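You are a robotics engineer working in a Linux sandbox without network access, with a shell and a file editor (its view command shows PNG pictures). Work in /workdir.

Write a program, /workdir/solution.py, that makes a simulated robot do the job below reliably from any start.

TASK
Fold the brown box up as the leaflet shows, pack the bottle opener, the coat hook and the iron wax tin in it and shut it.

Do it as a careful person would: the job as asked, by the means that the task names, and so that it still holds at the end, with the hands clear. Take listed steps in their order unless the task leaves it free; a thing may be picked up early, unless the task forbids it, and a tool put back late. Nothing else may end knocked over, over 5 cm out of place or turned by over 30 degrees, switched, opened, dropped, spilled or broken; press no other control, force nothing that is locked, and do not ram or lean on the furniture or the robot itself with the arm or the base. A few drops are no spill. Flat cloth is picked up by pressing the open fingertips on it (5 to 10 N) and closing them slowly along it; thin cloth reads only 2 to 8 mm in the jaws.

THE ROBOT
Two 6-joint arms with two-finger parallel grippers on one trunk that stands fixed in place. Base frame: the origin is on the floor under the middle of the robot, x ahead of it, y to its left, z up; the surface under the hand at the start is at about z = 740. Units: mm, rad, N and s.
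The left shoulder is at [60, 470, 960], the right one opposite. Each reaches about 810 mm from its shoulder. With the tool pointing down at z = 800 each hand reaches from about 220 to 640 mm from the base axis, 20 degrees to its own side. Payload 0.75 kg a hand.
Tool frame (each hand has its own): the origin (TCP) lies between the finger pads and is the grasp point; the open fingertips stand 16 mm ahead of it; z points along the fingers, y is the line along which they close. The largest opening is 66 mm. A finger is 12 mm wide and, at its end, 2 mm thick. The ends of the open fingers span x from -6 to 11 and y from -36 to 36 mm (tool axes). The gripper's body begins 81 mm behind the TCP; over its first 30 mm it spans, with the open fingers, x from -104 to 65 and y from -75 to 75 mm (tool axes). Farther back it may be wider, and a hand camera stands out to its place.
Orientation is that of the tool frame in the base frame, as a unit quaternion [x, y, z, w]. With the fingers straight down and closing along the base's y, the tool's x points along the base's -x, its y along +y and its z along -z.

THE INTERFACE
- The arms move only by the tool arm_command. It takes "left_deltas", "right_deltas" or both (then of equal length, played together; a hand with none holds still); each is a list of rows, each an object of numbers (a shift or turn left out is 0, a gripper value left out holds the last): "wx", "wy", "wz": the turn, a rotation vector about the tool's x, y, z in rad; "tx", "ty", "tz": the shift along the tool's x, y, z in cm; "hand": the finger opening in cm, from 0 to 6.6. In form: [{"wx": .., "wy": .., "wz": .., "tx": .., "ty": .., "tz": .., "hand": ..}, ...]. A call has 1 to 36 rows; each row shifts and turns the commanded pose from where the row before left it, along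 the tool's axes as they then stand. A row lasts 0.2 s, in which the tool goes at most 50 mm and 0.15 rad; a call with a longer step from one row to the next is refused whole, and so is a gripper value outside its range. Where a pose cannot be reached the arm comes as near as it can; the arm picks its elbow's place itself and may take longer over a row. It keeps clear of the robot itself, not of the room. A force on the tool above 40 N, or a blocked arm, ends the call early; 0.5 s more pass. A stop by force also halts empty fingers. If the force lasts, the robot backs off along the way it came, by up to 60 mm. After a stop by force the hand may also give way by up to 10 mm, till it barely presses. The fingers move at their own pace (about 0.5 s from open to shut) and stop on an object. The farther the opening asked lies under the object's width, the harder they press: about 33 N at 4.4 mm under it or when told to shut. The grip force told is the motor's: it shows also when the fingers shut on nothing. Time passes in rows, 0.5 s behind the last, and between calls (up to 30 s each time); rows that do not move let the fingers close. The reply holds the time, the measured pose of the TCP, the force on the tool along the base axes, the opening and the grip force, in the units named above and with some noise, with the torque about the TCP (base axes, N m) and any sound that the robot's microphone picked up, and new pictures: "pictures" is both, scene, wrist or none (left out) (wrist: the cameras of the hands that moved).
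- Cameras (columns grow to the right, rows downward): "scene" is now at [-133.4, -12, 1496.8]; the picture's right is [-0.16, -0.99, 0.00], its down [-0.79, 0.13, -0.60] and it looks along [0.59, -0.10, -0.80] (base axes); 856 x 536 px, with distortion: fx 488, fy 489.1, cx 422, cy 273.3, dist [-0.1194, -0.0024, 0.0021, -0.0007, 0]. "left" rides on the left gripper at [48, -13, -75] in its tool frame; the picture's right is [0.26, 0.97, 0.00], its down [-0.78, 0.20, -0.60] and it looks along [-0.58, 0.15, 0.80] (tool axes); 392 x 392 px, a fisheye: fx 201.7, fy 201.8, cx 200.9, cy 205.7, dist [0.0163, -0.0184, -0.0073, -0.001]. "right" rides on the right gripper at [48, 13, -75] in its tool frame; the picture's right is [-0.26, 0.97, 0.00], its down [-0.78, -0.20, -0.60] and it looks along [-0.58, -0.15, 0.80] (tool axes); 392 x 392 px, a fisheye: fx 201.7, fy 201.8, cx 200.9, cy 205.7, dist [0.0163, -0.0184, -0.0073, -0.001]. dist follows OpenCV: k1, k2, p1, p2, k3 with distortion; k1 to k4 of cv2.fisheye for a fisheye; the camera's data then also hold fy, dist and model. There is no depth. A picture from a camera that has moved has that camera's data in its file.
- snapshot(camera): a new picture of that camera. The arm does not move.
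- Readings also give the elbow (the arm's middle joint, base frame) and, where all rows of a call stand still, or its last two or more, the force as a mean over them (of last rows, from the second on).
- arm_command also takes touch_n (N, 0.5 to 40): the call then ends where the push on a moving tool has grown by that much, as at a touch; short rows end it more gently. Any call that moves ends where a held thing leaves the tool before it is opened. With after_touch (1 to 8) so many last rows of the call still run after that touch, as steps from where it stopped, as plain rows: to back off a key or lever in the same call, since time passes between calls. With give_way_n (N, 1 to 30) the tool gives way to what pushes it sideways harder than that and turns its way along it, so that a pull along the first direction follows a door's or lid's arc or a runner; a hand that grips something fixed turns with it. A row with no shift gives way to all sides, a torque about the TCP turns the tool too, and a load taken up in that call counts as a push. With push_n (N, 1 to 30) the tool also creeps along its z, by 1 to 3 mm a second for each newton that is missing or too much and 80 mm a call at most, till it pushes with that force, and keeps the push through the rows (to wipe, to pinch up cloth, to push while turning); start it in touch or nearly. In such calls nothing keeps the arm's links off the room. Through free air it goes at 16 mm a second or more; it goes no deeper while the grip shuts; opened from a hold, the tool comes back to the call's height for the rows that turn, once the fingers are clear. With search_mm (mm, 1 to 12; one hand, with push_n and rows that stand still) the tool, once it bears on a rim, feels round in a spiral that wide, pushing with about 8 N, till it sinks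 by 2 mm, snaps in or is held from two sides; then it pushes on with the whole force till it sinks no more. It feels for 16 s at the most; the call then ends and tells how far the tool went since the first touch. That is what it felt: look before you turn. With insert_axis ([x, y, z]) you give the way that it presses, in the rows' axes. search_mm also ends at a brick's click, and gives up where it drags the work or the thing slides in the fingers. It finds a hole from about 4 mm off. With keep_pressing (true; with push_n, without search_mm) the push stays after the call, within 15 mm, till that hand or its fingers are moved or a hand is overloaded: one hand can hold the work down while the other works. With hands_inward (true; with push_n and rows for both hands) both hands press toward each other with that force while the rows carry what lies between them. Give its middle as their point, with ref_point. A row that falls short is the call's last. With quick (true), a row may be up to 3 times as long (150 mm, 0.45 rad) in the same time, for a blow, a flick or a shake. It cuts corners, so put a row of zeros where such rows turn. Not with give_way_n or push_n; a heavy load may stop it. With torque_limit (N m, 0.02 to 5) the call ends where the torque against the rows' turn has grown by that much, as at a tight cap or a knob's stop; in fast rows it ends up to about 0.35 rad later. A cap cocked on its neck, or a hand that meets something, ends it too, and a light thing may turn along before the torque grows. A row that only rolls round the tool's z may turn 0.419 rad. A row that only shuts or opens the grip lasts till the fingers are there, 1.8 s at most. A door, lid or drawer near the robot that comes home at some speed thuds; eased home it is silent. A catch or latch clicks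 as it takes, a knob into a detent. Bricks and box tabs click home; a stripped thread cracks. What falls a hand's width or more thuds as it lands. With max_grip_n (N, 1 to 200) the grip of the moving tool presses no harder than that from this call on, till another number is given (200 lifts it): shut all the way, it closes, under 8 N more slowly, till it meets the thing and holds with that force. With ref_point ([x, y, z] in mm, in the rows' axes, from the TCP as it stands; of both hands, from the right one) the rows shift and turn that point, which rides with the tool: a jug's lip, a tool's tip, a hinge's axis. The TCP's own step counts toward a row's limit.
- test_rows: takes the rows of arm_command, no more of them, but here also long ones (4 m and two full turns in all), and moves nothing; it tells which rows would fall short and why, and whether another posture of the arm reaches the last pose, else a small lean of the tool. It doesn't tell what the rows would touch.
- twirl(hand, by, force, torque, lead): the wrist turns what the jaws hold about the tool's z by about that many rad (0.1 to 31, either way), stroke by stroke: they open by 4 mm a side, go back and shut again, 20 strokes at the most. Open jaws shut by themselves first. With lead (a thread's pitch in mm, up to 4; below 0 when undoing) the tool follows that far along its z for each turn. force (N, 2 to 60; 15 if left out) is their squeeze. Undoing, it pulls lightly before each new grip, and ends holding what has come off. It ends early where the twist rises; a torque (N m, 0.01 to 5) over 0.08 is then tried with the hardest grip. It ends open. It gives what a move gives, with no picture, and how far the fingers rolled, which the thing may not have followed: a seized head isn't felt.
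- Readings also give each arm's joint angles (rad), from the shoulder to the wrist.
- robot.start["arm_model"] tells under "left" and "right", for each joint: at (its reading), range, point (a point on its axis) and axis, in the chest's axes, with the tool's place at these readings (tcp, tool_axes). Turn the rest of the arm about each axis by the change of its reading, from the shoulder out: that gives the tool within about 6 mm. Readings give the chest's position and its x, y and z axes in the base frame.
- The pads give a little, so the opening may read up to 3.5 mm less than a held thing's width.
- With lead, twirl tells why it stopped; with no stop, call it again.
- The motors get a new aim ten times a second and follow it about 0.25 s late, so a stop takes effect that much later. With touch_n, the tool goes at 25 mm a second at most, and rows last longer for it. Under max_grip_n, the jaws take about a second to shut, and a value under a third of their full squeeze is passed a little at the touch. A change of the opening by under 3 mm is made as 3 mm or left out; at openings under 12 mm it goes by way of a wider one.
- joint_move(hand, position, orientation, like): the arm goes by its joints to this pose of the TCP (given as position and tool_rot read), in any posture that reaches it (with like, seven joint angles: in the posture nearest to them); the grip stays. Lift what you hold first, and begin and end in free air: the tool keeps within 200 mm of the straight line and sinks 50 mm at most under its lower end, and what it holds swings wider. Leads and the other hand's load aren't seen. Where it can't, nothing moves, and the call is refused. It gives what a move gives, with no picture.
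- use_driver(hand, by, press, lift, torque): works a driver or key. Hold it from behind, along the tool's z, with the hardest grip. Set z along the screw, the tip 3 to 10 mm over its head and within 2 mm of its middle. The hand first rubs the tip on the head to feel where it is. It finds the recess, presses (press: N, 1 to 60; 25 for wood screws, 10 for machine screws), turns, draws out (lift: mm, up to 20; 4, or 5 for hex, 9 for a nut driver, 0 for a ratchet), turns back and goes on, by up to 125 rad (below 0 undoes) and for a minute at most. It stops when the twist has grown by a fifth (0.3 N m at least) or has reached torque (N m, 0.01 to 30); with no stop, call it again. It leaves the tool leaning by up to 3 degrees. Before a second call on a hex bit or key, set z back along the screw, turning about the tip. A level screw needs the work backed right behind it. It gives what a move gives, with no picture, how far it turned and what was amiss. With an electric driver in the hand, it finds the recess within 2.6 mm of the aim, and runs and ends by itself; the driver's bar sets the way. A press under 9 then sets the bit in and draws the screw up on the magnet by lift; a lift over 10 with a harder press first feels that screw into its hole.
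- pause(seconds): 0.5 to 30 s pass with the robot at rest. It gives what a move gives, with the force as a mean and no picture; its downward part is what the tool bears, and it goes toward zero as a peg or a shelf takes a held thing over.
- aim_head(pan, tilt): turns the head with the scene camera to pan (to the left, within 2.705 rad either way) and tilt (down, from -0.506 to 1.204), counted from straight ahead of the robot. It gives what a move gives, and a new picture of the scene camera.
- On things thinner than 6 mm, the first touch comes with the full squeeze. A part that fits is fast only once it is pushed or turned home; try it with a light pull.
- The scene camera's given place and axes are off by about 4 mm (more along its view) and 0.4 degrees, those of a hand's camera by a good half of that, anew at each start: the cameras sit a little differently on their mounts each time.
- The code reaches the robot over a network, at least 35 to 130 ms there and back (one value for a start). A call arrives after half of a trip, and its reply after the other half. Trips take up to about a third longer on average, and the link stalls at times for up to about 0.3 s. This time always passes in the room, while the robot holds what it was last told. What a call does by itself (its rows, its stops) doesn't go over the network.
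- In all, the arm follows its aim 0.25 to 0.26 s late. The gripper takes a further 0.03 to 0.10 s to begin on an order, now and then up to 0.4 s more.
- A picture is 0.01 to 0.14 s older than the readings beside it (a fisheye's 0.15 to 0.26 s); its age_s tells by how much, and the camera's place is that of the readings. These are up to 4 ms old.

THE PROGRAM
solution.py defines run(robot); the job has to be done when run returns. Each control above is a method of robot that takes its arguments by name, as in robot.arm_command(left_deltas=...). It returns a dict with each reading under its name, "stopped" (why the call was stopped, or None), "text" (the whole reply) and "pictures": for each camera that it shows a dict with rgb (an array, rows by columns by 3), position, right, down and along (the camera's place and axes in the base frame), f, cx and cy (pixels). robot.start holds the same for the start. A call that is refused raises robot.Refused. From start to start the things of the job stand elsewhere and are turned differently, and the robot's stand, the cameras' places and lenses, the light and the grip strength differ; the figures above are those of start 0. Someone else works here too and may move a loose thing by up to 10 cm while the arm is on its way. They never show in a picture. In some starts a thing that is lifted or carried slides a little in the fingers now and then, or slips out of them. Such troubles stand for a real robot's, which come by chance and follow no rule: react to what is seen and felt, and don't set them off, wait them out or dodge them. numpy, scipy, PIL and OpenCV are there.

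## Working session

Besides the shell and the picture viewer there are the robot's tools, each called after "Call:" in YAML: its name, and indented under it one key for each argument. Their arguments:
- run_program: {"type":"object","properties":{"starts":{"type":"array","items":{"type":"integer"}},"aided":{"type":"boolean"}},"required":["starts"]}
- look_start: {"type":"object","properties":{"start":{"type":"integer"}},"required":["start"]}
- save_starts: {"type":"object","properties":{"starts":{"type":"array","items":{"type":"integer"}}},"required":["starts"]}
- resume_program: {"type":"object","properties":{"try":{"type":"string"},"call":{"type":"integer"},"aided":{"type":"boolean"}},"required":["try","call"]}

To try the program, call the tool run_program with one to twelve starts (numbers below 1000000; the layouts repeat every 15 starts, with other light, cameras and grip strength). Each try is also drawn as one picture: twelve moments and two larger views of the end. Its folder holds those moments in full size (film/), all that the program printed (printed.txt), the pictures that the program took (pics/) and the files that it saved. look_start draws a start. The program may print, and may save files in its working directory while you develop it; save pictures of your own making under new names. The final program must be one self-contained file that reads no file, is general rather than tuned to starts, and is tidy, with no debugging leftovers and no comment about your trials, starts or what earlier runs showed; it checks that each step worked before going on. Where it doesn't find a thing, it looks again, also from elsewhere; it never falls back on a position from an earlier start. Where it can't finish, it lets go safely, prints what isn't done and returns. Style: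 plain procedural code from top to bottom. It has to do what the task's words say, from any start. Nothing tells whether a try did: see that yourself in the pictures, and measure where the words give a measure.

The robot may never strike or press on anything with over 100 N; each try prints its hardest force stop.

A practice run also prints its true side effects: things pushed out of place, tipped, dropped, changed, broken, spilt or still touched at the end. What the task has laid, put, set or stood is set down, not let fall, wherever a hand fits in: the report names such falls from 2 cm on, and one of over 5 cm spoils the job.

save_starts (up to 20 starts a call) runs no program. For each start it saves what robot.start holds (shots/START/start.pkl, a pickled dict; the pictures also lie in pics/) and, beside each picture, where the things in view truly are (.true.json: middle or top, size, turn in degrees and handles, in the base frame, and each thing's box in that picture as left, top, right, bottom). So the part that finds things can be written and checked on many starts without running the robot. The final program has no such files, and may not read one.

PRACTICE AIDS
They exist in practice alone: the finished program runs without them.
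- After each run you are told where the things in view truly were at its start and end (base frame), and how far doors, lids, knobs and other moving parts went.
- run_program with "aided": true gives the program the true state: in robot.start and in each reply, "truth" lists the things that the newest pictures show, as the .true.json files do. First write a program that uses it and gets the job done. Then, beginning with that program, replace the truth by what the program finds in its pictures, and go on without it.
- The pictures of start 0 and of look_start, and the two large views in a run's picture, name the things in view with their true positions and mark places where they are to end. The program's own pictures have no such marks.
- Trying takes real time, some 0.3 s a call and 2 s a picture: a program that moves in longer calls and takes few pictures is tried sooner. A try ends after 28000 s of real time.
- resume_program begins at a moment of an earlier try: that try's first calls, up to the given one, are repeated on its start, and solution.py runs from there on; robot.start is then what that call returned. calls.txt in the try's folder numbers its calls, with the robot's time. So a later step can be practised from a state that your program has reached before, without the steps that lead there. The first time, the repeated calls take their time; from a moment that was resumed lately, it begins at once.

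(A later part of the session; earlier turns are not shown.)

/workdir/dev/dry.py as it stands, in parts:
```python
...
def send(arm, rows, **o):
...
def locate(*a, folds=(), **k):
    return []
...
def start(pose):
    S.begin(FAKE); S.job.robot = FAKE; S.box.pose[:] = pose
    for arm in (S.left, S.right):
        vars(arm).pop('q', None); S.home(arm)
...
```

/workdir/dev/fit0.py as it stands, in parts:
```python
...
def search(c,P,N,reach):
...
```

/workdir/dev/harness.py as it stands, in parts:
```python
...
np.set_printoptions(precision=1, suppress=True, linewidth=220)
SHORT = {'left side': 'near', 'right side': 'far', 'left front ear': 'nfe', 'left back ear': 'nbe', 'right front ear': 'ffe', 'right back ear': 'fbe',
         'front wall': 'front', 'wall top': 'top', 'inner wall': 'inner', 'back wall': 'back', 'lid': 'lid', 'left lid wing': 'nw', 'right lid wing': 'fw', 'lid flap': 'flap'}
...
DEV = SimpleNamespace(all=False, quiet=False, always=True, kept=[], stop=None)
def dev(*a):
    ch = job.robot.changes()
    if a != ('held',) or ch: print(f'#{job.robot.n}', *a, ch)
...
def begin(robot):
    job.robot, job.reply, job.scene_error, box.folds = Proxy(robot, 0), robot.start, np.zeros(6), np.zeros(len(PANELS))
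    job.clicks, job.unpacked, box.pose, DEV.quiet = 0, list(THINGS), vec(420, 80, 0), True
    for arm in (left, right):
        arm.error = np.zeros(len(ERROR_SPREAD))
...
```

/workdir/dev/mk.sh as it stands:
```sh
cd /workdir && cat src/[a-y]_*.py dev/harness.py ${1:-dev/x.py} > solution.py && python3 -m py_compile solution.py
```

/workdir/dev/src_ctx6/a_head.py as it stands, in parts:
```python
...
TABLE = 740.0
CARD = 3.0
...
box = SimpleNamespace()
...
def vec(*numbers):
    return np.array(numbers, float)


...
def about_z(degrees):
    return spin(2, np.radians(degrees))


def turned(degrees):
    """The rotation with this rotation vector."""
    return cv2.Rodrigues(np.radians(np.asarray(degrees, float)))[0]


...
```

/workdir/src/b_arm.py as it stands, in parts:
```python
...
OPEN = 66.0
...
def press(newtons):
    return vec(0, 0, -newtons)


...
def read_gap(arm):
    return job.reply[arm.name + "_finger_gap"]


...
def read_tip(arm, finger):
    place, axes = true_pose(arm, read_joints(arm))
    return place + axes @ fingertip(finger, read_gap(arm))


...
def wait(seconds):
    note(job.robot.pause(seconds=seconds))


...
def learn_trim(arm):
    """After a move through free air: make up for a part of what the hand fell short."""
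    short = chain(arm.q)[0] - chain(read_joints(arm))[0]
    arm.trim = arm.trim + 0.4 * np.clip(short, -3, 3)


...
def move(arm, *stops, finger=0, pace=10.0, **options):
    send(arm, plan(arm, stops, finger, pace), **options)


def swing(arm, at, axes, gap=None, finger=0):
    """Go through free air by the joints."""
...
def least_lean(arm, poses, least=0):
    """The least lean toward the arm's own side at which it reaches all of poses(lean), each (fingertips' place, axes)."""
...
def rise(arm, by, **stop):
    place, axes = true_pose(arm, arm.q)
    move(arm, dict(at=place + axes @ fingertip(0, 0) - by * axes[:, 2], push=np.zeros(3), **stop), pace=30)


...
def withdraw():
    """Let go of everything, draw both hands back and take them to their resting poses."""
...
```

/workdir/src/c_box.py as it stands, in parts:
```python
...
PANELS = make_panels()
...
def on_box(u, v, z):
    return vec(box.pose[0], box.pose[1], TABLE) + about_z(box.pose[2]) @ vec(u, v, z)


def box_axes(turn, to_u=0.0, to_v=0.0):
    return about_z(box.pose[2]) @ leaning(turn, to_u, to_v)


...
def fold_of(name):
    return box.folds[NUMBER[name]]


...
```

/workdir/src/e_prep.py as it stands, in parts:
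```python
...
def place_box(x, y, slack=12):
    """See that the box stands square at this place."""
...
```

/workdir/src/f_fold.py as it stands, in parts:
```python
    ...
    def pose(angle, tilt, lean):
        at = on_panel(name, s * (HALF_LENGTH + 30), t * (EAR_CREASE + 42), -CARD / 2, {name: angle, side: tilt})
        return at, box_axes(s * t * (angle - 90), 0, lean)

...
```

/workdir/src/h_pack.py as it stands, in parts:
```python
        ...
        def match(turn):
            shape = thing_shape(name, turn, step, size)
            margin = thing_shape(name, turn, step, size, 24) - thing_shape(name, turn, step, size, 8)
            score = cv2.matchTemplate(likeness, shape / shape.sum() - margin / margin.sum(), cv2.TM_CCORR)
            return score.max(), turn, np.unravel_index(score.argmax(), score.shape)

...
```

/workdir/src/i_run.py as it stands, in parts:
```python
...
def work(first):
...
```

```bash
cd /workdir; python3 - <<'E'
p='dev/harness.py'; s=open(p).read()
s=s.replace("SHORT = {","""import builtins
def print(*a):
    with open('log.txt', 'a') as f: builtins.print(*a, file=f)
    if str(a[0]).startswith(('Trouble', 'Not done', 'The box', '!')): builtins.print(*a)
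LAYOUTS = [(433,10),(424,103),(448,73),(419,82),(441,74),(367,11),(399,69),(323,109),(441,164),(410,57),(406,96),(424,92),(431,54),(413,79),(431,166)]
def layout(robot):
    T = robot.start['truth']; T = T['things'] if isinstance(T, dict) else T
    c = [t for t in T if t['name'] == 'brown box'][0]['centre']
    return int(np.argmin(np.linalg.norm(np.array(LAYOUTS) - c[:2], axis=1)))
SHORT = {""",1)
open(p,'w').write(s)
E
cat > dev/x.py <<'E'
def curl2(arm, name, along, inset, stage, grip, roll, mode):
    _, crease, (du, dv), _ = PANELS[name]
    pin, turn = -(du + dv), -90 * abs(du)
    at = on_box(crease[0] - inset * du + along * abs(dv), crease[1] - inset * dv + along * abs(du), CARD)
    inward = about_z(box.pose[2]) @ vec(-du, -dv, 0) * 2
    def rolled(angle, lean):
        return turned(about_z(box.pose[2]) @ vec(dv, -du, 0) * angle) @ box_axes(turn, -abs(lean * dv), lean * abs(du))
    lean = least_lean(arm, lambda lean: [(at - rolled(angle, lean) @ vec(0, 33 * pin, 0), rolled(angle, lean)) for angle in (-7.5, roll)])
    at[2] += 5.5 * np.sin(np.radians(abs(lean)))
    print('CURL', name, f'inset {inset:.0f} stage {stage} grip {grip} mode {mode} lean {lean}')
    swing(arm, at + vec(0, 0, 85) - 3 * inward, rolled(5, lean), OPEN, pin)
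    move(arm, dict(at=at + vec(0, 0, 8) - 3 * inward, axes=rolled(-2.5, lean)), finger=pin, pace=20)
    learn_trim(arm)
    move(arm, dict(at=at + vec(0, 0, 4)), finger=pin, pace=4)
    move(arm, dict(at=at), dict(push=press(17)), finger=pin, pace=4)
    DEV.quiet, DEV.all = False, True
    if stage == 0:
        angle, lowest = -2.5, np.inf
        while angle > -7 and read_tip(arm, -pin)[2] < lowest - 0.45:
            angle, lowest = angle - 1, read_tip(arm, -pin)[2]
            move(arm, dict(at=at, axes=rolled(angle, lean)), finger=pin)
            print('   tips', read_tip(arm, pin)[2] - TABLE, read_tip(arm, -pin)[2] - TABLE, angle) 
        while mode != 'low' and angle < 0 and read_tip(arm, -pin)[2] < lowest + 0.25:
            angle, lowest = angle + 0.5, min(lowest, read_tip(arm, -pin)[2])
            move(arm, dict(at=at, axes=rolled(angle, lean)), finger=pin)
            print('   tips', read_tip(arm, pin)[2] - TABLE, read_tip(arm, -pin)[2] - TABLE, angle) 
    move(arm, dict(push=press(17) + inward), finger=pin)
    send(arm, [dict(hand=(inset + 18) / 10), {}, {}], max_grip_n=grip)
    print('   tips', read_tip(arm, pin)[2] - TABLE, read_tip(arm, -pin)[2] - TABLE) 
    for angle in ((22, roll) if mode == 'fast' else (10, 20, 30, roll), (roll / 2, roll), (roll / 2, roll), ())[stage]:
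        arm.gap = read_gap(arm)
        move(arm, dict(at=at, axes=rolled(angle, lean)), finger=pin, pace=(6 if mode == 'fast' else 2.5, 3, 4)[stage])
        if stage == 0 and read_gap(arm) < inset + 26:
            break
    while stage == 2 and read_gap(arm) > 10.5:
        before = arm.gap = read_gap(arm)
        gap = max(before - 9, 7.5)
        move(arm, dict(at=at, axes=rolled(min(roll, 40 + gap / 2.5), lean), gap=gap), finger=pin, max_grip_n=10 if gap < 25 else grip)
        if read_gap(arm) > before - 2:
            break
    wait((1, 4, 8, 1.5)[stage])
    dev("held")
    DEV.quiet, DEV.all = True, False
    arm.gap = read_gap(arm)
    move(arm, dict(at=at, push=press(7)), dict(gap=OPEN), dict(axes=rolled(roll / 2, lean), at=at + vec(0, 0, 8), push=press(0)), finger=pin, pace=7)
    rise(arm, 90)

def run(robot):
    k = layout(robot)
    begin(robot); DEV.stop = 'folding the sides'
    work(0)
    grips, mode = {0: ((9, 3, 3), 'low'), 1: ((4, 3, 3), 'low'), 3: ((9, 4, 4), 'fast'), 5: ((5, 2, 2), 'fast'), 8: ((3, 3, 3), 'std'), 12: ((14, 3, 3), 'std')}[k]
    def tryit(f, *a):
        try: f(*a)
        except Trouble as t: print('Trouble', t); withdraw()
    for name, along, length, place in (('far wing', 212, 39.8, (367, 55)), ('near wing', 212, 39.8, (385, 70)), ('flap', 0, 39.2, (385, 70))):
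        locate(left); place_box(*place, 14)
        tryit(curl2, left, name, along, 12, 0, 14 if k == 12 else 9, 44, mode)
    locate(left); place_box(365, 170, 14)
    for _ in range(6):
        locate(left, folds=['top']); fold = fold_of('top')
        if fold > 72: break
        stage = int(fold > 5) + int(fold > 30)
        inset = min(60 - 52 * np.cos(np.radians(max(fold - 6, 0))), 22 if stage else 12)
        tryit(curl2, left, 'top', 5, inset, stage, grips[stage], (44, 52, 50)[stage], mode)
    for name, place in (('far', (365, 215)), ('near', (392, 190))):
        if name == 'far' or True:
            locate(left)
            if name == 'far' and box.pose[0] > 385: continue
            if name == 'near' and box.pose[0] < 362: continue
            tryit(curl2, left, name, 10, 11.5, 0, 14 if k == 12 else 9, 44, mode)
E
sh dev/mk.sh
```

```text
(no output)
```

```bash
cd /workdir; python3 - <<'E'
p='dev/x.py'; s=open(p).read()
i=s.index("    for name, place in (('far', (365")
s=s[:i]
s=s.replace("('flap', 0, 39.2, (385, 70))):","('flap', 0, 39.2, (385, 70)), ('near', 10, 48.5, (392, 190)), ('far', 10, 48.5, (365, 215))):")
s=s.replace("tryit(curl2, left, name, along, 12, 0, 14 if k == 12 else 9, 44, mode)","tryit(curl2, left, name, along, min(12, 60 - length), 0, 14 if k == 12 else 9, 44, mode); locate(left, folds=[name])")
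open(p,'w').write(s)
E
sh dev/mk.sh
```

```text
(no output)
```

Call:
run_program:
  starts: [0,1,3,5,8,12]
  aided: true

```text
start 0: the program ran to its end; ended at 524 s after 309 calls; force stops 0; side effects: none; picture: runs/062_start0/film.png
truly, at the start (base frame, mm): brown box middle [433.0, 10.0, 741.0], turned -1.0 degrees; bottle opener middle [263.0, -197.0, 748.0], turned 95.0 degrees; brown box inside top [433.0, 11.0, 743.0], turned -1.0 degrees; coat hook middle [492.0, -203.0, 749.0], turned 150.0 degrees; iron wax tin middle [345.0, -226.0, 749.0], turned 75.0 degrees; brown box left side middle [317.0, 11.0, 741.0], turned to 0.0 degrees (shut 90.0, open 0.0); brown box left front ear middle [316.0, -92.0, 741.0], turned to -0.0 degrees (shut 90.0, open 0.0); brown box left back ear middle [318.0, 111.0, 741.0], turned to 0.0 degrees (shut 90.0, open 0.0); brown box front wall middle [432.0, -92.0, 741.0], turned to -0.0 degrees (shut 90.0, open 0.0); brown box back wall middle [434.0, 111.0, 741.0], turned to -0.0 degrees (shut 90.0, open 0.0); brown box wall top middle [431.0, -120.0, 741.0], turned to -0.0 degrees (shut 90.0, open 0.0); brown box inner wall middle [431.0, -147.0, 741.0], turned to -0.0 degrees (shut 90.0, open 0.0); brown box right side middle [549.0, 8.0, 741.0], turned to 0.0 degrees (shut 90.0, open 0.0); brown box left lid wing middle [329.0, 211.0, 741.0], turned to 0.0 degrees (shut 90.0, open 0.0); brown box right front ear middle [548.0, -94.0, 741.0], turned to -0.0 degrees (shut 90.0, open 0.0); brown box lid middle [435.0, 207.0, 741.0], turned to 0.0 degrees (shut 90.0, open 0.0)
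truly, at the end (base frame, mm): brown box middle [372.0, 197.0, 742.0], turned -3.0 degrees; bottle opener middle [263.0, -197.0, 748.0], turned 95.0 degrees; brown box inside top [373.0, 198.0, 743.0], turned -3.0 degrees; coat hook middle [492.0, -203.0, 749.0], turned 150.0 degrees; iron wax tin middle [345.0, -226.0, 749.0], turned 75.0 degrees; brown box inner wall middle [365.0, 64.0, 766.0], turned to 87.0 degrees (shut 90.0, open 0.0); brown box front wall middle [367.0, 95.0, 741.0], turned to -0.0 degrees (shut 90.0, open 0.0); brown box wall top middle [365.0, 68.0, 742.0], turned to 1.5 degrees (shut 90.0, open 0.0); brown box right front ear middle [482.0, 88.0, 747.0], turned to 0.0 degrees (shut 90.0, open 0.0); brown box left front ear middle [253.0, 101.0, 750.0], turned to -0.0 degrees (shut 90.0, open 0.0); brown box right side middle [488.0, 190.0, 747.0], turned to 12.9 degrees (shut 90.0, open 0.0); brown box left side middle [258.0, 203.0, 751.0], turned to 21.5 degrees (shut 90.0, open 0.0); brown box back wall middle [378.0, 298.0, 742.0], turned to -0.0 degrees (shut 90.0, open 0.0); brown box right back ear middle [493.0, 291.0, 747.0], turned to 0.1 degrees (shut 90.0, open 0.0); brown box left back ear middle [264.0, 304.0, 751.0], turned to 0.1 degrees (shut 90.0, open 0.0); brown box lid middle [384.0, 394.0, 741.0], turned to 0.0 degrees (shut 90.0, open 0.0)
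truly, parts that move: brown box left side turns from 90 (shut) to 0 (open) degrees: 0 at the start, 0 to 47.5 on the way, 21.5 at the end; brown box left front ear turns from 90 (shut) to 0 (open) degrees: -0 at the start, -0 to -0 on the way, -0 at the end; brown box left back ear turns from 90 (shut) to 0 (open) degrees: 0 at the start, 0 to 0.1 on the way, 0.1 at the end; brown box front wall turns from 90 (shut) to 0 (open) degrees: -0 at the start, -0.7 to 0.3 on the way, -0 at the end; brown box back wall turns from 90 (shut) to 0 (open) degrees: -0 at the start, -0.2 to 0.2 on the way, -0 at the end; brown box wall top turns from 90 (shut) to 0 (open) degrees: -0 at the start, -0.1 to 12.7 on the way, 1.5 at the end; brown box inner wall turns from 90 (shut) to 0 (open) degrees: -0 at the start, -0 to 146.4 on the way, 87 at the end; brown box right side turns from 90 (shut) to 0 (open) degrees: 0 at the start, 0 to 33.7 on the way, 12.9 at the end

start 1: the program crashed; ended at 216 s after 144 calls; force stops 0; side effects: none; picture: runs/062_start1/film.png
truly, at the start (base frame, mm): brown box middle [424.0, 103.0, 741.0], turned 31.0 degrees; bottle opener middle [426.0, -146.0, 748.0], turned -125.0 degrees; brown box inside top [423.0, 105.0, 743.0], turned 31.0 degrees; coat hook middle [578.0, -239.0, 749.0], turned -35.0 degrees; iron wax tin middle [378.0, -281.0, 749.0], turned 72.0 degrees; brown box left side middle [324.0, 44.0, 741.0], turned to 0.0 degrees (shut 90.0, open 0.0); brown box left back ear middle [273.0, 130.0, 741.0], turned to 0.0 degrees (shut 90.0, open 0.0); brown box back wall middle [372.0, 190.0, 741.0], turned to -0.0 degrees (shut 90.0, open 0.0); brown box left front ear middle [377.0, -44.0, 741.0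], turned to -0.0 degrees (shut 90.0, open 0.0); brown box front wall middle [476.0, 16.0, 741.0], turned to -0.0 degrees (shut 90.0, open 0.0); brown box left lid wing middle [230.0, 221.0, 741.0], turned to 0.0 degrees (shut 90.0, open 0.0); brown box wall top middle [490.0, -8.0, 741.0], turned to -0.0 degrees (shut 90.0, open 0.0); brown box lid middle [323.0, 273.0, 741.0], turned to -0.0 degrees (shut 90.0, open 0.0); brown box right side middle [524.0, 163.0, 741.0], turned to 0.0 degrees (shut 90.0, open 0.0); brown box right back ear middle [472.0, 249.0, 741.0], turned to 0.0 degrees (shut 90.0, open 0.0); brown box inner wall middle [504.0, -31.0, 741.0], turned to -0.0 degrees (shut 90.0, open 0.0)
truly, at the end (base frame, mm): brown box middle [372.0, 53.0, 742.0], turned 3.0 degrees; bottle opener middle [426.0, -154.0, 748.0], turned -151.0 degrees; brown box inside top [372.0, 55.0, 743.0], turned 3.0 degrees; coat hook middle [578.0, -239.0, 749.0], turned -35.0 degrees; iron wax tin middle [378.0, -281.0, 749.0], turned 72.0 degrees; brown box lid middle [362.0, 250.0, 741.0], turned to 0.0 degrees (shut 90.0, open 0.0); brown box back wall middle [367.0, 154.0, 742.0], turned to -0.0 degrees (shut 90.0, open 0.0); brown box right lid wing middle [468.0, 258.0, 742.0], turned to 0.1 degrees (shut 90.0, open 0.0); brown box left lid wing middle [257.0, 248.0, 742.0], turned to 0.1 degrees (shut 90.0, open 0.0); brown box right back ear middle [483.0, 159.0, 742.0], turned to 0.0 degrees (shut 90.0, open 0.0); brown box left back ear middle [251.0, 148.0, 742.0], turned to 0.0 degrees (shut 90.0, open 0.0); brown box lid flap middle [358.0, 342.0, 741.0], turned to 0.0 degrees (shut 90.0, open 0.0); brown box right side middle [488.0, 59.0, 742.0],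 turned to 0.0 degrees (shut 90.0, open 0.0); brown box left side middle [256.0, 48.0, 742.0], turned to 0.0 degrees (shut 90.0, open 0.0); brown box front wall middle [376.0, -48.0, 742.0], turned to 0.0 degrees (shut 90.0, open 0.0); brown box right front ear middle [492.0, -44.0, 742.0], turned to 0.0 degrees (shut 90.0, open 0.0)
truly, parts that move: brown box left side turns from 90 (shut) to 0 (open) degrees: 0 at the start, 0 to 0 on the way, 0 at the end; brown box left back ear turns from 90 (shut) to 0 (open) degrees: 0 at the start, 0 to 0 on the way, 0 at the end; brown box back wall turns from 90 (shut) to 0 (open) degrees: -0 at the start, -0.1 to -0 on the way, -0 at the end; brown box left front ear turns from 90 (shut) to 0 (open) degrees: -0 at the start, -0 to -0 on the way, 0 at the end; brown box front wall turns from 90 (shut) to 0 (open) degrees: -0 at the start, -0 to -0 on the way, 0 at the end; brown box left lid wing turns from 90 (shut) to 0 (open) degrees: 0 at the start, 0 to 0.1 on the way, 0.1 at the end; brown box wall top turns from 90 (shut) to 0 (open) degrees: -0 at the start, -0.1 to -0 on the way, -0.1 at the end; brown box lid turns from 90 (shut) to 0 (open) degrees: -0 at the start, -0 to 0.1 on the way, 0 at the end
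Traceback (most recent call last):
  File "solution.py", line 1382, in run
    locate(left); place_box(*place, 14)
                  ~~~~~~~~~^^^^^^^^^^^^
  File "solution.py", line 718, in place_box
    raise Trouble("the box does not slide to its place")
<run_path>.Trouble: the box does not slide to its place

start 3: the program ran to its end; ended at 557 s after 342 calls; force stops 0; side effects: none; picture: runs/062_start3/film.png
truly, at the start (base frame, mm): brown box middle [419.0, 82.0, 741.0], turned -3.0 degrees; bottle opener middle [387.0, -159.0, 748.0], turned -87.0 degrees; brown box inside top [419.0, 84.0, 743.0], turned -3.0 degrees; coat hook middle [484.0, -299.0, 749.0], turned -64.0 degrees; iron wax tin middle [283.0, -265.0, 749.0], turned 41.0 degrees; brown box left side middle [303.0, 87.0, 741.0], turned to 0.0 degrees (shut 90.0, open 0.0); brown box left back ear middle [308.0, 188.0, 741.0], turned to 0.0 degrees (shut 90.0, open 0.0); brown box back wall middle [424.0, 183.0, 741.0], turned to -0.0 degrees (shut 90.0, open 0.0); brown box left front ear middle [299.0, -15.0, 741.0], turned to -0.0 degrees (shut 90.0, open 0.0); brown box front wall middle [415.0, -19.0, 741.0], turned to -0.0 degrees (shut 90.0, open 0.0); brown box wall top middle [414.0, -47.0, 741.0], turned to -0.0 degrees (shut 90.0, open 0.0); brown box left lid wing middle [323.0, 287.0, 741.0], turned to 0.0 degrees (shut 90.0, open 0.0); brown box inner wall middle [413.0, -74.0, 741.0], turned to -0.0 degrees (shut 90.0, open 0.0); brown box lid middle [428.0, 279.0, 741.0], turned to 0.0 degrees (shut 90.0, open 0.0); brown box right side middle [535.0, 77.0, 741.0], turned to 0.0 degrees (shut 90.0, open 0.0); brown box right back ear middle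 [540.0, 178.0, 741.0], turned to 0.0 degrees (shut 90.0, open 0.0)
truly, at the end (base frame, mm): brown box middle [360.0, 198.0, 742.0], turned -2.0 degrees; bottle opener middle [385.0, -180.0, 748.0], turned -59.0 degrees; brown box inside top [360.0, 200.0, 743.0], turned -2.0 degrees; coat hook middle [484.0, -299.0, 749.0], turned -64.0 degrees; iron wax tin middle [283.0, -265.0, 749.0], turned 41.0 degrees; brown box inner wall middle [357.0, 70.0, 772.0], turned to 1.5 degrees (shut 90.0, open 0.0); brown box front wall middle [358.0, 97.0, 742.0], turned to -0.0 degrees (shut 90.0, open 0.0); brown box wall top middle [357.0, 72.0, 745.0], turned to 83.6 degrees (shut 90.0, open 0.0); brown box right front ear middle [473.0, 93.0, 745.0], turned to 0.1 degrees (shut 90.0, open 0.0); brown box left front ear middle [244.0, 99.0, 752.0], turned to -0.0 degrees (shut 90.0, open 0.0); brown box right side middle [476.0, 195.0, 745.0], turned to 7.9 degrees (shut 90.0, open 0.0); brown box left side middle [247.0, 201.0, 752.0], turned to 26.3 degrees (shut 90.0, open 0.0); brown box back wall middle [363.0, 299.0, 742.0], turned to -0.0 degrees (shut 90.0, open 0.0); brown box right back ear middle [479.0, 296.0, 745.0], turned to 0.0 degrees (shut 90.0, open 0.0); brown box left back ear middle [250.0, 302.0, 752.0], turned to 0.1 degrees (shut 90.0, open 0.0); brown box lid middle [366.0, 395.0, 741.0], turned to 0.0 degrees (shut 90.0, open 0.0)
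truly, parts that move: brown box left side turns from 90 (shut) to 0 (open) degrees: 0 at the start, 0 to 55.6 on the way, 26.3 at the end; brown box left back ear turns from 90 (shut) to 0 (open) degrees: 0 at the start, 0 to 0.1 on the way, 0.1 at the end; brown box back wall turns from 90 (shut) to 0 (open) degrees: -0 at the start, -0.1 to 0.2 on the way, -0 at the end; brown box left front ear turns from 90 (shut) to 0 (open) degrees: -0 at the start, -0 to -0 on the way, -0 at the end; brown box front wall turns from 90 (shut) to 0 (open) degrees: -0 at the start, -0.2 to 0.1 on the way, -0 at the end; brown box wall top turns from 90 (shut) to 0 (open) degrees: -0 at the start, -0.2 to 141.5 on the way, 83.6 at the end; brown box left lid wing turns from 90 (shut) to 0 (open) degrees: 0 at the start, 0 to 31.1 on the way, 10.1 at the end; brown box inner wall turns from 90 (shut) to 0 (open) degrees: -0 at the start, -1.5 to 14.3 on the way, 1.5 at the end

start 5: the program ran to its end; ended at 561 s after 361 calls; force stops 0; side effects: none; picture: runs/062_start5/film.png
truly, at the start (base frame, mm): brown box middle [367.0, 11.0, 741.0], turned -18.0 degrees; bottle opener middle [563.0, -195.0, 748.0], turned -20.0 degrees; brown box inside top [367.0, 13.0, 743.0], turned -18.0 degrees; coat hook middle [404.0, -214.0, 749.0], turned 166.0 degrees; iron wax tin middle [265.0, -255.0, 749.0], turned 66.0 degrees; brown box right front ear middle [444.0, -123.0, 741.0], turned to -0.0 degrees (shut 90.0, open 0.0); brown box inner wall middle [317.0, -137.0, 741.0], turned to -0.0 degrees (shut 90.0, open 0.0); brown box wall top middle [326.0, -111.0, 741.0], turned to -0.0 degrees (shut 90.0, open 0.0); brown box left side middle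 [256.0, 48.0, 741.0], turned to 0.0 degrees (shut 90.0, open 0.0); brown box front wall middle [334.0, -85.0, 741.0], turned to -0.0 degrees (shut 90.0, open 0.0); brown box left front ear middle [224.0, -49.0, 741.0], turned to -0.0 degrees (shut 90.0, open 0.0); brown box left back ear middle [288.0, 143.0, 741.0], turned to 0.0 degrees (shut 90.0, open 0.0); brown box back wall middle [399.0, 107.0, 741.0], turned to -0.0 degrees (shut 90.0, open 0.0); brown box right side middle [477.0, -26.0, 741.0], turned to 0.0 degrees (shut 90.0, open 0.0); brown box left lid wing middle [330.0, 235.0, 741.0], turned to 0.0 degrees (shut 90.0, open 0.0); brown box lid middle [429.0, 198.0, 741.0], turned to 0.0 degrees (shut 90.0, open 0.0)
truly, at the end (base frame, mm): brown box middle [396.0, 195.0, 742.0], turned -14.0 degrees; bottle opener middle [563.0, -195.0, 748.0], turned -20.0 degrees; brown box inside top [396.0, 196.0, 743.0], turned -14.0 degrees; coat hook middle [404.0, -214.0, 749.0], turned 166.0 degrees; iron wax tin middle [265.0, -255.0, 749.0], turned 66.0 degrees; brown box wall top middle [365.0, 69.0, 742.0], turned to 1.0 degrees (shut 90.0, open 0.0); brown box front wall middle [372.0, 96.0, 742.0], turned to -0.0 degrees (shut 90.0, open 0.0); brown box inner wall middle [359.0, 43.0, 742.0], turned to -0.8 degrees (shut 90.0, open 0.0); brown box right front ear middle [484.0, 68.0, 745.0], turned to 0.1 degrees (shut 90.0, open 0.0); brown box left front ear middle [259.0, 123.0, 742.0], turned to 0.2 degrees (shut 90.0, open 0.0); brown box right side middle [508.0, 167.0, 745.0], turned to 8.1 degrees (shut 90.0, open 0.0); brown box left side middle [283.0, 222.0, 742.0], turned to 1.1 degrees (shut 90.0, open 0.0); brown box back wall middle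 [420.0, 293.0, 741.0], turned to 0.0 degrees (shut 90.0, open 0.0); brown box right back ear middle [532.0, 265.0, 745.0], turned to 0.1 degrees (shut 90.0, open 0.0); brown box left back ear middle [307.0, 320.0, 742.0], turned to 0.0 degrees (shut 90.0, open 0.0); brown box lid middle [442.0, 386.0, 741.0], turned to 0.0 degrees (shut 90.0, open 0.0)
truly, parts that move: brown box right front ear turns from 90 (shut) to 0 (open) degrees: -0 at the start, -0 to 0.2 on the way, 0.1 at the end; brown box inner wall turns from 90 (shut) to 0 (open) degrees: -0 at the start, -0.8 to 12.9 on the way, -0.8 at the end; brown box wall top turns from 90 (shut) to 0 (open) degrees: -0 at the start, -0.2 to 14.1 on the way, 1 at the end; brown box left side turns from 90 (shut) to 0 (open) degrees: 0 at the start, 0 to 1.1 on the way, 1.1 at the end; brown box front wall turns from 90 (shut) to 0 (open) degrees: -0 at the start, -0.1 to 0.2 on the way, -0 at the end; brown box left front ear turns from 90 (shut) to 0 (open) degrees: -0 at the start, -0 to 0.2 on the way, 0.2 at the end; brown box left back ear turns from 90 (shut) to 0 (open) degrees: 0 at the start, 0 to 0.1 on the way, 0 at the end; brown box back wall turns from 90 (shut) to 0 (open) degrees: -0 at the start, -0.1 to 0.1 on the way, 0 at the end

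start 8: the program ran to its end; ended at 591 s after 385 calls; force stops 0; side effects: none; picture: runs/062_start8/film.png
truly, at the start (base frame, mm): brown box middle [441.0, 164.0, 741.0], turned 0.0 degrees; bottle opener middle [375.0, -138.0, 748.0], turned 12.0 degrees; brown box inside top [441.0, 166.0, 743.0], turned 0.0 degrees; coat hook middle [643.0, -240.0, 749.0], turned 4.0 degrees; iron wax tin middle [375.0, -242.0, 749.0], turned -61.0 degrees; brown box left side middle [325.0, 164.0, 741.0], turned to 0.0 degrees (shut 90.0, open 0.0); brown box left front ear middle [326.0, 61.0, 741.0], turned to -0.0 degrees (shut 90.0, open 0.0); brown box front wall middle [442.0, 63.0, 741.0], turned to -0.0 degrees (shut 90.0, open 0.0); brown box wall top middle [442.0, 35.0, 741.0], turned to -0.0 degrees (shut 90.0, open 0.0); brown box left back ear middle [325.0, 264.0, 741.0], turned to 0.0 degrees (shut 90.0, open 0.0); brown box inner wall middle [442.0, 8.0, 741.0], turned to -0.0 degrees (shut 90.0, open 0.0); brown box back wall middle [441.0, 266.0, 741.0], turned to -0.0 degrees (shut 90.0, open 0.0); brown box right side middle [557.0, 165.0, 741.0], turned to 0.0 degrees (shut 90.0, open 0.0); brown box right front ear middle [558.0, 63.0, 741.0], turned to -0.0 degrees (shut 90.0, open 0.0); brown box left lid wing middle [334.0, 364.0, 741.0], turned to 0.0 degrees (shut 90.0, open 0.0); brown box lid middle [440.0, 362.0, 741.0], turned to 0.0 degrees (shut 90.0, open 0.0)
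truly, at the end (base frame, mm): brown box middle [389.0, 188.0, 742.0], turned -10.0 degrees; bottle opener middle [375.0, -138.0, 748.0], turned 12.0 degrees; brown box inside top [389.0, 190.0, 743.0], turned -10.0 degrees; coat hook middle [643.0, -240.0, 749.0], turned 4.0 degrees; iron wax tin middle [375.0, -242.0, 749.0], turned -61.0 degrees; brown box inner wall middle [362.0, 34.0, 748.0], turned to 7.1 degrees (shut 90.0, open 0.0); brown box wall top middle [367.0, 61.0, 742.0], turned to 7.3 degrees (shut 90.0, open 0.0); brown box front wall middle [371.0, 88.0, 742.0], turned to -0.2 degrees (shut 90.0, open 0.0); brown box right front ear middle [485.0, 67.0, 746.0], turned to 0.1 degrees (shut 90.0, open 0.0); brown box left front ear middle [260.0, 106.0, 753.0], turned to -0.0 degrees (shut 90.0, open 0.0); brown box right side middle [503.0, 168.0, 746.0], turned to 11.3 degrees (shut 90.0, open 0.0); brown box left side middle [277.0, 207.0, 753.0], turned to 28.9 degrees (shut 90.0, open 0.0); brown box back wall middle [406.0, 288.0, 741.0], turned to 0.0 degrees (shut 90.0, open 0.0); brown box right back ear middle [519.0, 268.0, 746.0], turned to 0.1 degrees (shut 90.0, open 0.0); brown box left back ear middle [294.0, 306.0, 753.0], turned to 0.1 degrees (shut 90.0, open 0.0); brown box lid middle [422.0, 382.0, 741.0], turned to 0.0 degrees (shut 90.0, open 0.0)
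truly, parts that move: brown box left side turns from 90 (shut) to 0 (open) degrees: 0 at the start, 0 to 59.1 on the way, 28.9 at the end; brown box left front ear turns from 90 (shut) to 0 (open) degrees: -0 at the start, -0 to -0 on the way, -0 at the end; brown box front wall turns from 90 (shut) to 0 (open) degrees: -0 at the start, -0.2 to 0.2 on the way, -0.2 at the end; brown box wall top turns from 90 (shut) to 0 (open) degrees: -0 at the start, -0.2 to 24.1 on the way, 7.3 at the end; brown box left back ear turns from 90 (shut) to 0 (open) degrees: 0 at the start, 0 to 0.1 on the way, 0.1 at the end; brown box inner wall turns from 90 (shut) to 0 (open) degrees: -0 at the start, -1.4 to 24.2 on the way, 7.1 at the end; brown box back wall turns from 90 (shut) to 0 (open) degrees: -0 at the start, -0.1 to 0.2 on the way, 0 at the end; brown box right side turns from 90 (shut) to 0 (open) degrees: 0 at the start, 0 to 27 on the way, 11.3 at the end

start 12: the program ran to its end; ended at 556 s after 346 calls; force stops 0; side effects: none; picture: runs/062_start12/film.png
truly, at the start (base frame, mm): brown box middle [431.0, 54.0, 741.0], turned 4.0 degrees; bottle opener middle [628.0, -167.0, 748.0], turned 15.0 degrees; brown box inside top [431.0, 56.0, 743.0], turned 4.0 degrees; coat hook middle [582.0, -328.0, 749.0], turned -23.0 degrees; iron wax tin middle [488.0, -208.0, 749.0], turned 119.0 degrees; brown box inner wall middle [443.0, -102.0, 741.0], turned to -0.0 degrees (shut 90.0, open 0.0); brown box wall top middle [441.0, -75.0, 741.0], turned to -0.0 degrees (shut 90.0, open 0.0); brown box front wall middle [439.0, -47.0, 741.0], turned to -0.0 degrees (shut 90.0, open 0.0); brown box left front ear middle [323.0, -57.0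, 741.0], turned to -0.0 degrees (shut 90.0, open 0.0); brown box left side middle [315.0, 45.0, 741.0], turned to 0.0 degrees (shut 90.0, open 0.0); brown box left back ear middle [307.0, 146.0, 741.0], turned to 0.0 degrees (shut 90.0, open 0.0); brown box right front ear middle [554.0, -39.0, 741.0], turned to -0.0 degrees (shut 90.0, open 0.0); brown box left lid wing middle [310.0, 246.0, 741.0], turned to 0.0 degrees (shut 90.0, open 0.0); brown box back wall middle [423.0, 155.0, 741.0], turned to -0.0 degrees (shut 90.0, open 0.0); brown box lid middle [416.0, 251.0, 741.0], turned to 0.0 degrees (shut 90.0, open 0.0); brown box right side middle [547.0, 63.0, 741.0], turned to 0.0 degrees (shut 90.0, open 0.0)
truly, at the end (base frame, mm): brown box middle [374.0, 216.0, 742.0], turned -4.0 degrees; bottle opener middle [628.0, -167.0, 748.0], turned 15.0 degrees; brown box inside top [374.0, 218.0, 743.0], turned -4.0 degrees; coat hook middle [582.0, -328.0, 749.0], turned -23.0 degrees; iron wax tin middle [488.0, -208.0, 749.0], turned 119.0 degrees; brown box inner wall middle [365.0, 84.0, 766.0], turned to 89.7 degrees (shut 90.0, open 0.0); brown box front wall middle [367.0, 115.0, 741.0], turned to -0.0 degrees (shut 90.0, open 0.0); brown box wall top middle [366.0, 87.0, 742.0], turned to 1.5 degrees (shut 90.0, open 0.0); brown box right front ear middle [483.0, 106.0, 742.0], turned to 0.2 degrees (shut 90.0, open 0.0); brown box left front ear middle [254.0, 121.0, 752.0], turned to -0.0 degrees (shut 90.0, open 0.0); brown box right side middle [490.0, 208.0, 742.0], turned to 0.0 degrees (shut 90.0, open 0.0); brown box left side middle [261.0, 223.0, 752.0], turned to 26.4 degrees (shut 90.0, open 0.0); brown box back wall middle [381.0,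 317.0, 742.0], turned to -0.0 degrees (shut 90.0, open 0.0); brown box right back ear middle [496.0, 309.0, 742.0], turned to 0.3 degrees (shut 90.0, open 0.0); brown box left back ear middle [267.0, 324.0, 752.0], turned to 0.0 degrees (shut 90.0, open 0.0); brown box lid middle [387.0, 413.0, 741.0], turned to 0.0 degrees (shut 90.0, open 0.0)
truly, parts that move: brown box inner wall turns from 90 (shut) to 0 (open) degrees: -0 at the start, -0 to 150.7 on the way, 89.7 at the end; brown box wall top turns from 90 (shut) to 0 (open) degrees: -0 at the start, -1.8 to 9 on the way, 1.5 at the end; brown box front wall turns from 90 (shut) to 0 (open) degrees: -0 at the start, -0.7 to 0.5 on the way, -0 at the end; brown box left front ear turns from 90 (shut) to 0 (open) degrees: -0 at the start, -0 to 0.1 on the way, -0 at the end; brown box left side turns from 90 (shut) to 0 (open) degrees: 0 at the start, 0 to 55.7 on the way, 26.4 at the end; brown box left back ear turns from 90 (shut) to 0 (open) degrees: 0 at the start, 0 to 0.1 on the way, 0 at the end; brown box right front ear turns from 90 (shut) to 0 (open) degrees: -0 at the start, -0 to 0.2 on the way, 0.2 at the end; brown box left lid wing turns from 90 (shut) to 0 (open) degrees: 0 at the start, 0 to 63.4 on the way, 31.4 at the end
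```

```bash
cd /workdir; cat > dev/curls.py <<'E'
import sys,re
for d in sys.argv[2:]:
    print('==',d)
    cur=None
    for l in open(d+'/log.txt'):
        l=l.rstrip()
        if l.startswith('CURL'):
            if cur: print(cur)
            cur=l[5:].replace('inset ','i').replace('stage ','s').replace('grip ','g').replace('mode ','').replace('lean ','l')+':' if re.search(sys.argv[1],l) else None
        elif cur and l.startswith('   tips'):
            w=l.split(); cur+=' (%.1f %.1f%s)'%(float(w[1]),float(w[2]),' @'+w[3] if len(w)>3 else '')
        elif cur and re.match(r' \d+l ',l):
            m=re.match(r' \d+l \[.*?\] e\[(.*?)\] F(\S+) g(\S+) ?(.*)',l)
            rest=re.sub(r'box=\S+','',m[4]); rest=' '.join(re.findall(r'(?:inner|top|near|far|nw|fw|flap)=\S+',rest))
            if rest or float(m[3].split('/')[0])<63: cur+=' |%s %s'%(m[3],rest)
    if cur: print(cur)
E
python3 dev/curls.py top runs/062_start{0,3,5,8,12} | sed 's/ ([^)]*)//g; s/inner=/i/g; s/top=/t/g'
```

```text
== runs/062_start0
top i8 s0 g9 low l0: |51.0/8  |50.4/5 i7.4 t5.6 |50.1/9 i12.4 t10.0 |49.8/8 i20.5 t12.7 |48.2/7 i39.4 t8.5
top i8 s1 g3 low l0: |55.2/4  |48.7/3 i39.4 t10.5 |44.0/2 i69.1 t6.5
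top i17 s2 g3 low l0: |48.7/4 i44.9 t2.5 |33.9/0 i80.7 t11.2 |32.2/0 i103.0 t10.1 |20.7/0 i118.1 t9.2 |10.6/1 i142.3 t8.0 |9.0/12 i146.0 t1.6
== runs/062_start3
top i8 s0 g9 fast l0: |61.2/7 i13.9 t14.6 |31.7/0 i-1.5 t3.1
top i8 s0 g9 fast l0: |60.8/8  |58.7/6 i12.1 t18.1 |53.3/6 i14.3 t37.3
top i9 s1 g4 fast l0: |53.6/5 i9.5 t33.3 |50.4/6 i13.1 t54.8
top i13 s2 g4 fast l0: |50.4/4 i7.0 t48.3 |45.7/4 i12.0 t67.2 |45.4/3 
top i17 s2 g4 fast l0: |61.2/4  |36.7/1 i9.7 t75.9 |33.8/0 i8.9 t101.4 |22.0/0 i10.5 t113.0 |13.0/0 i6.1 t123.4 |7.9/7 i2.7 t140.4
== runs/062_start5
top i8 s0 g5 fast l0: |59.8/7  |58.6/2 i12.5 t13.7 |24.6/0 i-0.1 t0.7
top i8 s0 g5 fast l0: |60.1/7  |58.6/2 i12.9 t14.1 |24.6/0 i-0.6 t0.9
top i8 s0 g5 fast l0: |56.1/6  |31.5/0 
top i8 s0 g5 fast l0: |58.8/6  |57.3/5 i12.2 t14.0 |23.5/0 i-0.8 t1.0
top i8 s0 g5 fast l0: |57.8/5  |39.9/0  |23.9/0 
top i8 s0 g5 fast l0: |56.9/4  |35.7/0  |23.5/0 
== runs/062_start8
top i8 s0 g3 std l0: |58.3/2  |57.5/2 i6.2 t7.1 |57.0/1 i11.2 t12.3 |30.5/0 i-0.5 t0.6
top i8 s0 g3 std l0: |57.2/2  |56.7/1 i6.4 t7.2 |55.9/1 i11.2 t12.4 |36.2/0 i-0.4 t0.5 |22.4/0 
top i8 s0 g3 std l0: |57.8/2  |57.2/2 i6.7 t7.1 |56.7/1 i11.4 t12.7 |25.9/0 i-0.4 t0.5
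top i8 s0 g3 std l0: |58.6/3  |58.1/2 i6.3 t7.1 |57.2/2 i11.6 t12.4 |37.0/0 i-0.3 t0.5 |23.5/0 
top i8 s0 g3 std l0: |57.0/4  |56.4/3 i6.5 t7.3 |55.1/7 i11.7 t12.8 |53.5/2 i14.1 t18.8 |23.2/0 i-1.4 t3.2
top i8 s0 g3 std l0: |57.2/4  |56.7/3 i5.0 t10.3 |52.1/5 i9.6 t14.9 |50.5/2 i14.7 t19.4 |50.2/2 i24.0 t24.1
== runs/062_start12
top i8 s0 g14 std l0: |43.3/11 i2.0 |43.3/13 i9.9 t3.1 |43.3/13 i15.4 t7.0 |43.3/12 i24.1 |26.9/0 i6.9 t-1.8
top i8 s0 g14 std l0: |64.4/0 t0.5 |44.1/12 i9.4 t-0.3 |44.1/12 i19.7 t0.8 |44.1/12 i26.0 t4.2 |43.7/13 i34.2 t6.1 |43.7/13 i51.4 t2.4
top i9 s1 g3 std l0: |55.4/3 t0.7 |44.5/4 i51.2 t8.1 |26.5/0 i99.3 t6.9
top i22 s2 g3 std l0: |60.5/2  |39.0/0 i86.5 t6.1 |37.4/0 i104.1 t8.4 |26.9/0 i116.6 |17.9/0 i133.3 t6.6 |11.3/11 i148.6 |11.3/11 i149.6 t5.4
```

```bash
cd /workdir; python3 dev/curls.py 'wing|flap|near|far' runs/062_start{0,3,5,8,12} | sed -E 's/ (near|far|nw|fw|flap)=/ =/g; s/ s0 g9//; s/\.0\)/)/g' | cut -c1-250; grep -v "^ " runs/062_start1/log.txt | sed -n '/MARK 3/,$p' | cut -c1-100
```

```text
== runs/062_start0
far wing i12 low l0: (2.3 -0.8 @-3.5) |49.0/5  (2.0 -0.6) |47.9/7 =15.2 |46.8/8 =27.1 |30.5/0 =12.5
near wing i12 low l0: (3.1 -0.5 @-3.5) |40.9/9  (2.2 -0.5) |40.3/6 =14.5 |40.0/5 =24.0 |39.5/9 =33.9 |38.9/7 =47.6
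flap i12 low l0: (1.8 -1.4 @-3.5) (2.4 -1.4 @-4.5) |48.4/6  (1.9 -1.2) |30.2/0 
near i12 low l0: (3.2 -0.2 @-3.5) |51.0/6  (2.7 -0.3) |50.4/9 =13.7 |50.1/6 =23.7 |49.3/9 =33.7 |48.4/6 =47.4
far i12 low l0: (2.4 -0.5 @-3.5) |58.8/7  (2.3 -0.4) |57.4/7 =14.9 |56.0/8 =26.4 |51.2/5 =33.7 |28.6/0 =12.9
== runs/062_start3
far wing i12 fast l0: (2.8 -0.3 @-3.5) (2.6 0.2 @-3) |52.2/8  (2.5 0) |30.2/0 =2.4
near wing i12 fast l0: (4.0 0.5 @-3.5) (3.4 0.4 @-3) (3.1 0.4 @-2.5) (3.0 0.8 @-2) |54.7/9  (2.7 0.7) |52.6/5 =31.1 |28.1/0 =10.1
flap i12 fast l0: (2.5 -0.7 @-3.5) (3.4 -0.6 @-4.5) (3.1 -0.5 @-4) (3.0 -0.4 @-3.5) |57.2/6  (2.8 -0.2) |29.5/0 
near i12 fast l0: (3.4 0.0 @-3.5) (2.8 -0.0 @-3) (2.8 0.5 @-2.5) |62.3/8  (2.8 0.3) |60.1/6 =29.1 |55.8/6 =55.4
far i12 fast l0: (2.6 -0.2 @-3.5) (3.4 -0.4 @-4.5) (3.3 -0.0 @-4) |52.9/7  (2.7 -0.1) |51.1/6 =25.6 |28.1/0 =7.8
== runs/062_start5
far wing i12 fast l0: (1.8 -1.6 @-3.5) (1.6 -1.4 @-3) |51.2/9  (1.5 -1.1) |32.5/0 =3.1
near wing i12 fast l0: (2.6 -0.9 @-3.5) (1.8 -0.9 @-3) (1.5 -0.7 @-2.5) |52.7/9  (1.7 -0.3) |29.6/0 
flap i12 fast l0: (1.0 -2.0 @-3.5) (1.6 -2.3 @-4.5) (1.7 -2.1 @-4) (1.0 -2.1 @-3.5) (1.1 -1.6 @-3) |51.7/8  (1.1 -1.3) |31.9/0 
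near i12 fast l0: (2.3 -0.7 @-3.5) (2.1 -0.7 @-3) (1.9 -0.4 @-2.5) |61.1/7  (2.1 -0.2) |39.9/0 =0.8 |26.5/0 
far i12 fast l0: (2.4 -1.2 @-3.5) (2.1 -0.7 @-3) |58.8/5  (2.0 -0.9) |56.3/5 =28.1 |30.9/0 =8.0
== runs/062_start8
far wing i12 std l0: (3.0 0.0 @-3.5) (2.8 0.1 @-3) (2.7 0.6 @-2.5) |51.8/8  (3.0 0.6) |51.0/9 =16.0 |34.0/0 =8.7
near wing i12 std l0: (3.1 -0.8 @-3.5) (2.8 -2.0 @-4.5) (2.7 -3.0 @-5.5) (2.5 -4.8 @-6.5) (2.6 -5.4 @-7.5) (3.0 -4.8 @-7) |52.1/8  (2.9 -3.5) |51.0/9 =22.7 |49.7/8 =35.3 |47.8/8 =48.3 |44.8/9 =65.4
flap i12 std l0: (2.5 -0.7 @-3.5) (3.6 -0.8 @-4.5) (3.1 -0.7 @-4) (2.5 -0.7 @-3.5) (2.3 -0.4 @-3) |52.7/8  (2.4 -0.1) |51.6/8 =15.9 |30.5/0 =1.0
near i12 std l0: (3.3 0.0 @-3.5) (3.3 -1.2 @-4.5) (3.3 -2.1 @-5.5) (3.4 -3.2 @-6.5) (3.5 -4.2 @-7.5) (3.5 -3.8 @-7) |58.6/7  (3.2 -3.7) |57.5/7 =20.2 |56.4/9 =31.8 |55.1/8 =43.2 |52.7/6 =59.0
far i12 std l0: (3.4 0.5 @-3.5) (3.3 0.6 @-3) (3.2 1.3 @-2.5) |59.1/9  (3.2 0.9) |58.3/9 =14.8 |56.7/7 =27.0 |41.6/0 =11.3 |28.9/0 
== runs/062_start12
far wing i12 s0 g14 std l0: (2.5 -0.9 @-3.5) (2.2 -0.6 @-3) (2.1 -0.6 @-2.5) |33.9/11 =2.7 (2.3 1.1) |33.9/9 =13.5
near wing i12 s0 g14 std l0: (2.4 -1.1 @-3.5) (2.5 -2.3 @-4.5) (2.6 -3.2 @-5.5) (2.7 -4.4 @-6.5) (2.6 -5.3 @-7.5) (2.7 -5.0 @-7) |51.1/12  (2.4 -3.5) |49.9/12 =22.2 |48.8/11 =34.5 |46.8/13 =46.5 |44.1/12 =63.0
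flap i12 s0 g14 std l0: (2.0 -1.2 @-3.5) (2.5 -1.3 @-4.5) (2.4 -1.3 @-4) (1.9 -1.2 @-3.5) (1.9 -1.1 @-3) (1.9 -0.6 @-2.5) |46.0/12 =1.2 (1.9 0.3) |45.6/12 =14.7 |44.9/12 =25.0 |44.1/12 =35.9 |39.8/11 =47.4
near i12 s0 g14 std l0: (2.8 -0.9 @-3.5) (2.9 -1.6 @-4.5) (2.9 -2.8 @-5.5) (2.9 -3.9 @-6.5) (2.8 -5.2 @-7.5) (2.7 -5.1 @-7) (2.8 -4.4 @-6.5) |60.5/13  (2.8 -3.9) |59.3/12 =20.0 |57.3/12 =31.6 |53.8/12 =42.4 |49.9/12 =55.7
far i12 s0 g14 std l0: (2.3 -0.6 @-3.5) (2.4 -0.5 @-3) (2.3 0.1 @-2.5) |41.3/13 =1.7 (2.5 1.3) |30.8/0 =0.0
MARK 3 call=81 t=104 
#84 seen 354 0.009 0.96 [427.2 104.9  31.4] 
#99 seen 310 0.007 0.96 [404.4  59.   14.1] box=402,58,1/14/0
#114 seen 286 0.008 0.96 [385.9  52.8   8.3] box=383,52,1/8/0
#129 seen 283 0.007 0.96 [381.1  58.9   4.7] box=378,58,1/4/0
#144 seen 283 0.007 0.95 [374.4  53.9   2.9] box=372,53,1/3/0
```

```bash
cd /workdir; cat > dev/x.py <<'E'
def curl2(arm, name, along, length, inset, stage, grip, roll, force):
    _, crease, (du, dv), _ = PANELS[name]
    pin, turn = -(du + dv), -90 * abs(du)
    at = on_box(crease[0] - inset * du + along * abs(dv), crease[1] - inset * dv + along * abs(du), CARD)
    inward = about_z(box.pose[2]) @ vec(-du, -dv, 0) * grip / 3
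    def rolled(angle, lean):
        return turned(about_z(box.pose[2]) @ vec(dv, -du, 0) * angle) @ box_axes(turn, -abs(lean * dv), lean * abs(du))
    lean = least_lean(arm, lambda lean: [(at - rolled(angle, lean) @ vec(0, 33 * pin, 0), rolled(angle, lean)) for angle in (-7.5, roll)])
    at[2] += 5.5 * np.sin(np.radians(abs(lean)))
    print('CURL', name, f'inset {inset:.0f} stage {stage} grip {grip} mode {force} lean {lean}')
    swing(arm, at + vec(0, 0, 85), rolled(5, lean), OPEN, pin)
    move(arm, dict(at=at + vec(0, 0, 8) - 4 * inward / np.linalg.norm(inward), axes=rolled(-2.5, lean)), finger=pin, pace=20)
    learn_trim(arm)
    move(arm, dict(at=at + vec(0, 0, 4)), finger=pin, pace=4)
    DEV.quiet, DEV.all = False, True
    move(arm, dict(at=at), dict(push=press(force) + inward), finger=pin, pace=4)
    angle = -2.5
    for _ in range(3 * (stage == 0)):
        drop = read_tip(arm, pin)[2] - read_tip(arm, -pin)[2]
        print('   tips', read_tip(arm, pin)[2] - TABLE, read_tip(arm, -pin)[2] - TABLE, round(angle, 1))
        if 2.5 < drop < 2.9: break
        angle += 0.8 * (drop - 2.7)
        move(arm, dict(at=at, axes=rolled(angle, lean)), finger=pin)
    if stage == 0 and inset + length + 2 < 62:
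        move(arm, dict(at=at, gap=inset + length + 2), finger=pin, pace=4, max_grip_n=grip)
    send(arm, [dict(hand=(inset + 18) / 10), {}, {}], max_grip_n=grip)
    for angle in ((10, 20, 30, roll), (roll / 2, roll), (roll / 2, roll), ())[stage]:
        arm.gap = read_gap(arm)
        move(arm, dict(at=at, axes=rolled(angle, lean), push=press(force - (force - 15) * angle / 50) + inward), finger=pin, pace=(2.5, 2.5, 3)[stage])
        if stage == 0 and read_gap(arm) < inset + 26:
            break
    while stage == 2 and read_gap(arm) > 10.5:
        before = arm.gap = read_gap(arm)
        gap = max(before - 9, 7.5)
        move(arm, dict(at=at, axes=rolled(min(roll, 40 + gap / 2.5), lean), gap=gap), finger=pin, max_grip_n=10 if gap < 25 else grip)
        if read_gap(arm) > before - 2:
            break
    wait((1, 4, 8, 1.5)[stage])
    dev("held")
    DEV.quiet, DEV.all = True, False
    arm.gap = read_gap(arm)
    move(arm, dict(at=at, push=press(7)), dict(gap=OPEN), dict(axes=rolled(roll / 2, lean), at=at + vec(0, 0, 8), push=press(0)), finger=pin, pace=7)
    rise(arm, 90)

def run(robot):
    k = layout(robot)
    begin(robot); DEV.stop = 'folding the sides'
    work(0)
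    grip, top, force = {0: (6, 5, 26), 4: (8, 5, 26), 3: (11, 5, 28), 9: (6, 6, 26), 8: (8, 4, 22), 12: (11, 6, 22)}[k]
    def tryit(f, *a):
        try: f(*a)
        except Trouble as t: print('Trouble', t); withdraw()
    for name, along, length, place in (('far wing', 212, 39.8, (375, 72)), ('near wing', 212, 39.8, (400, 80)), ('flap', 0, 39.2, (400, 80)), ('near', 10, 48.5, (420, 190)), ('far', 10, 48.5, (365, 200))):
        locate(left); tryit(place_box, *place, 14)
        tryit(curl2, left, name, along, length, 13, 0, grip, 44, force); locate(left, folds=[name])
    locate(left); tryit(place_box, 365, 170, 14)
    for _ in range(7):
        locate(left, folds=['top']); fold = fold_of('top')
        if fold > 72: break
        stage = int(fold > 5) + int(fold > 30)
        inset = min(62 - 52 * np.cos(np.radians(max(fold - 6, 0))), 22)
        tryit(curl2, left, 'top', 5, 52, inset, stage, top if stage == 0 else 4, (44, 52, 50)[stage], force if stage == 0 else 20)
E
sh dev/mk.sh
```

```text
(no output)
```

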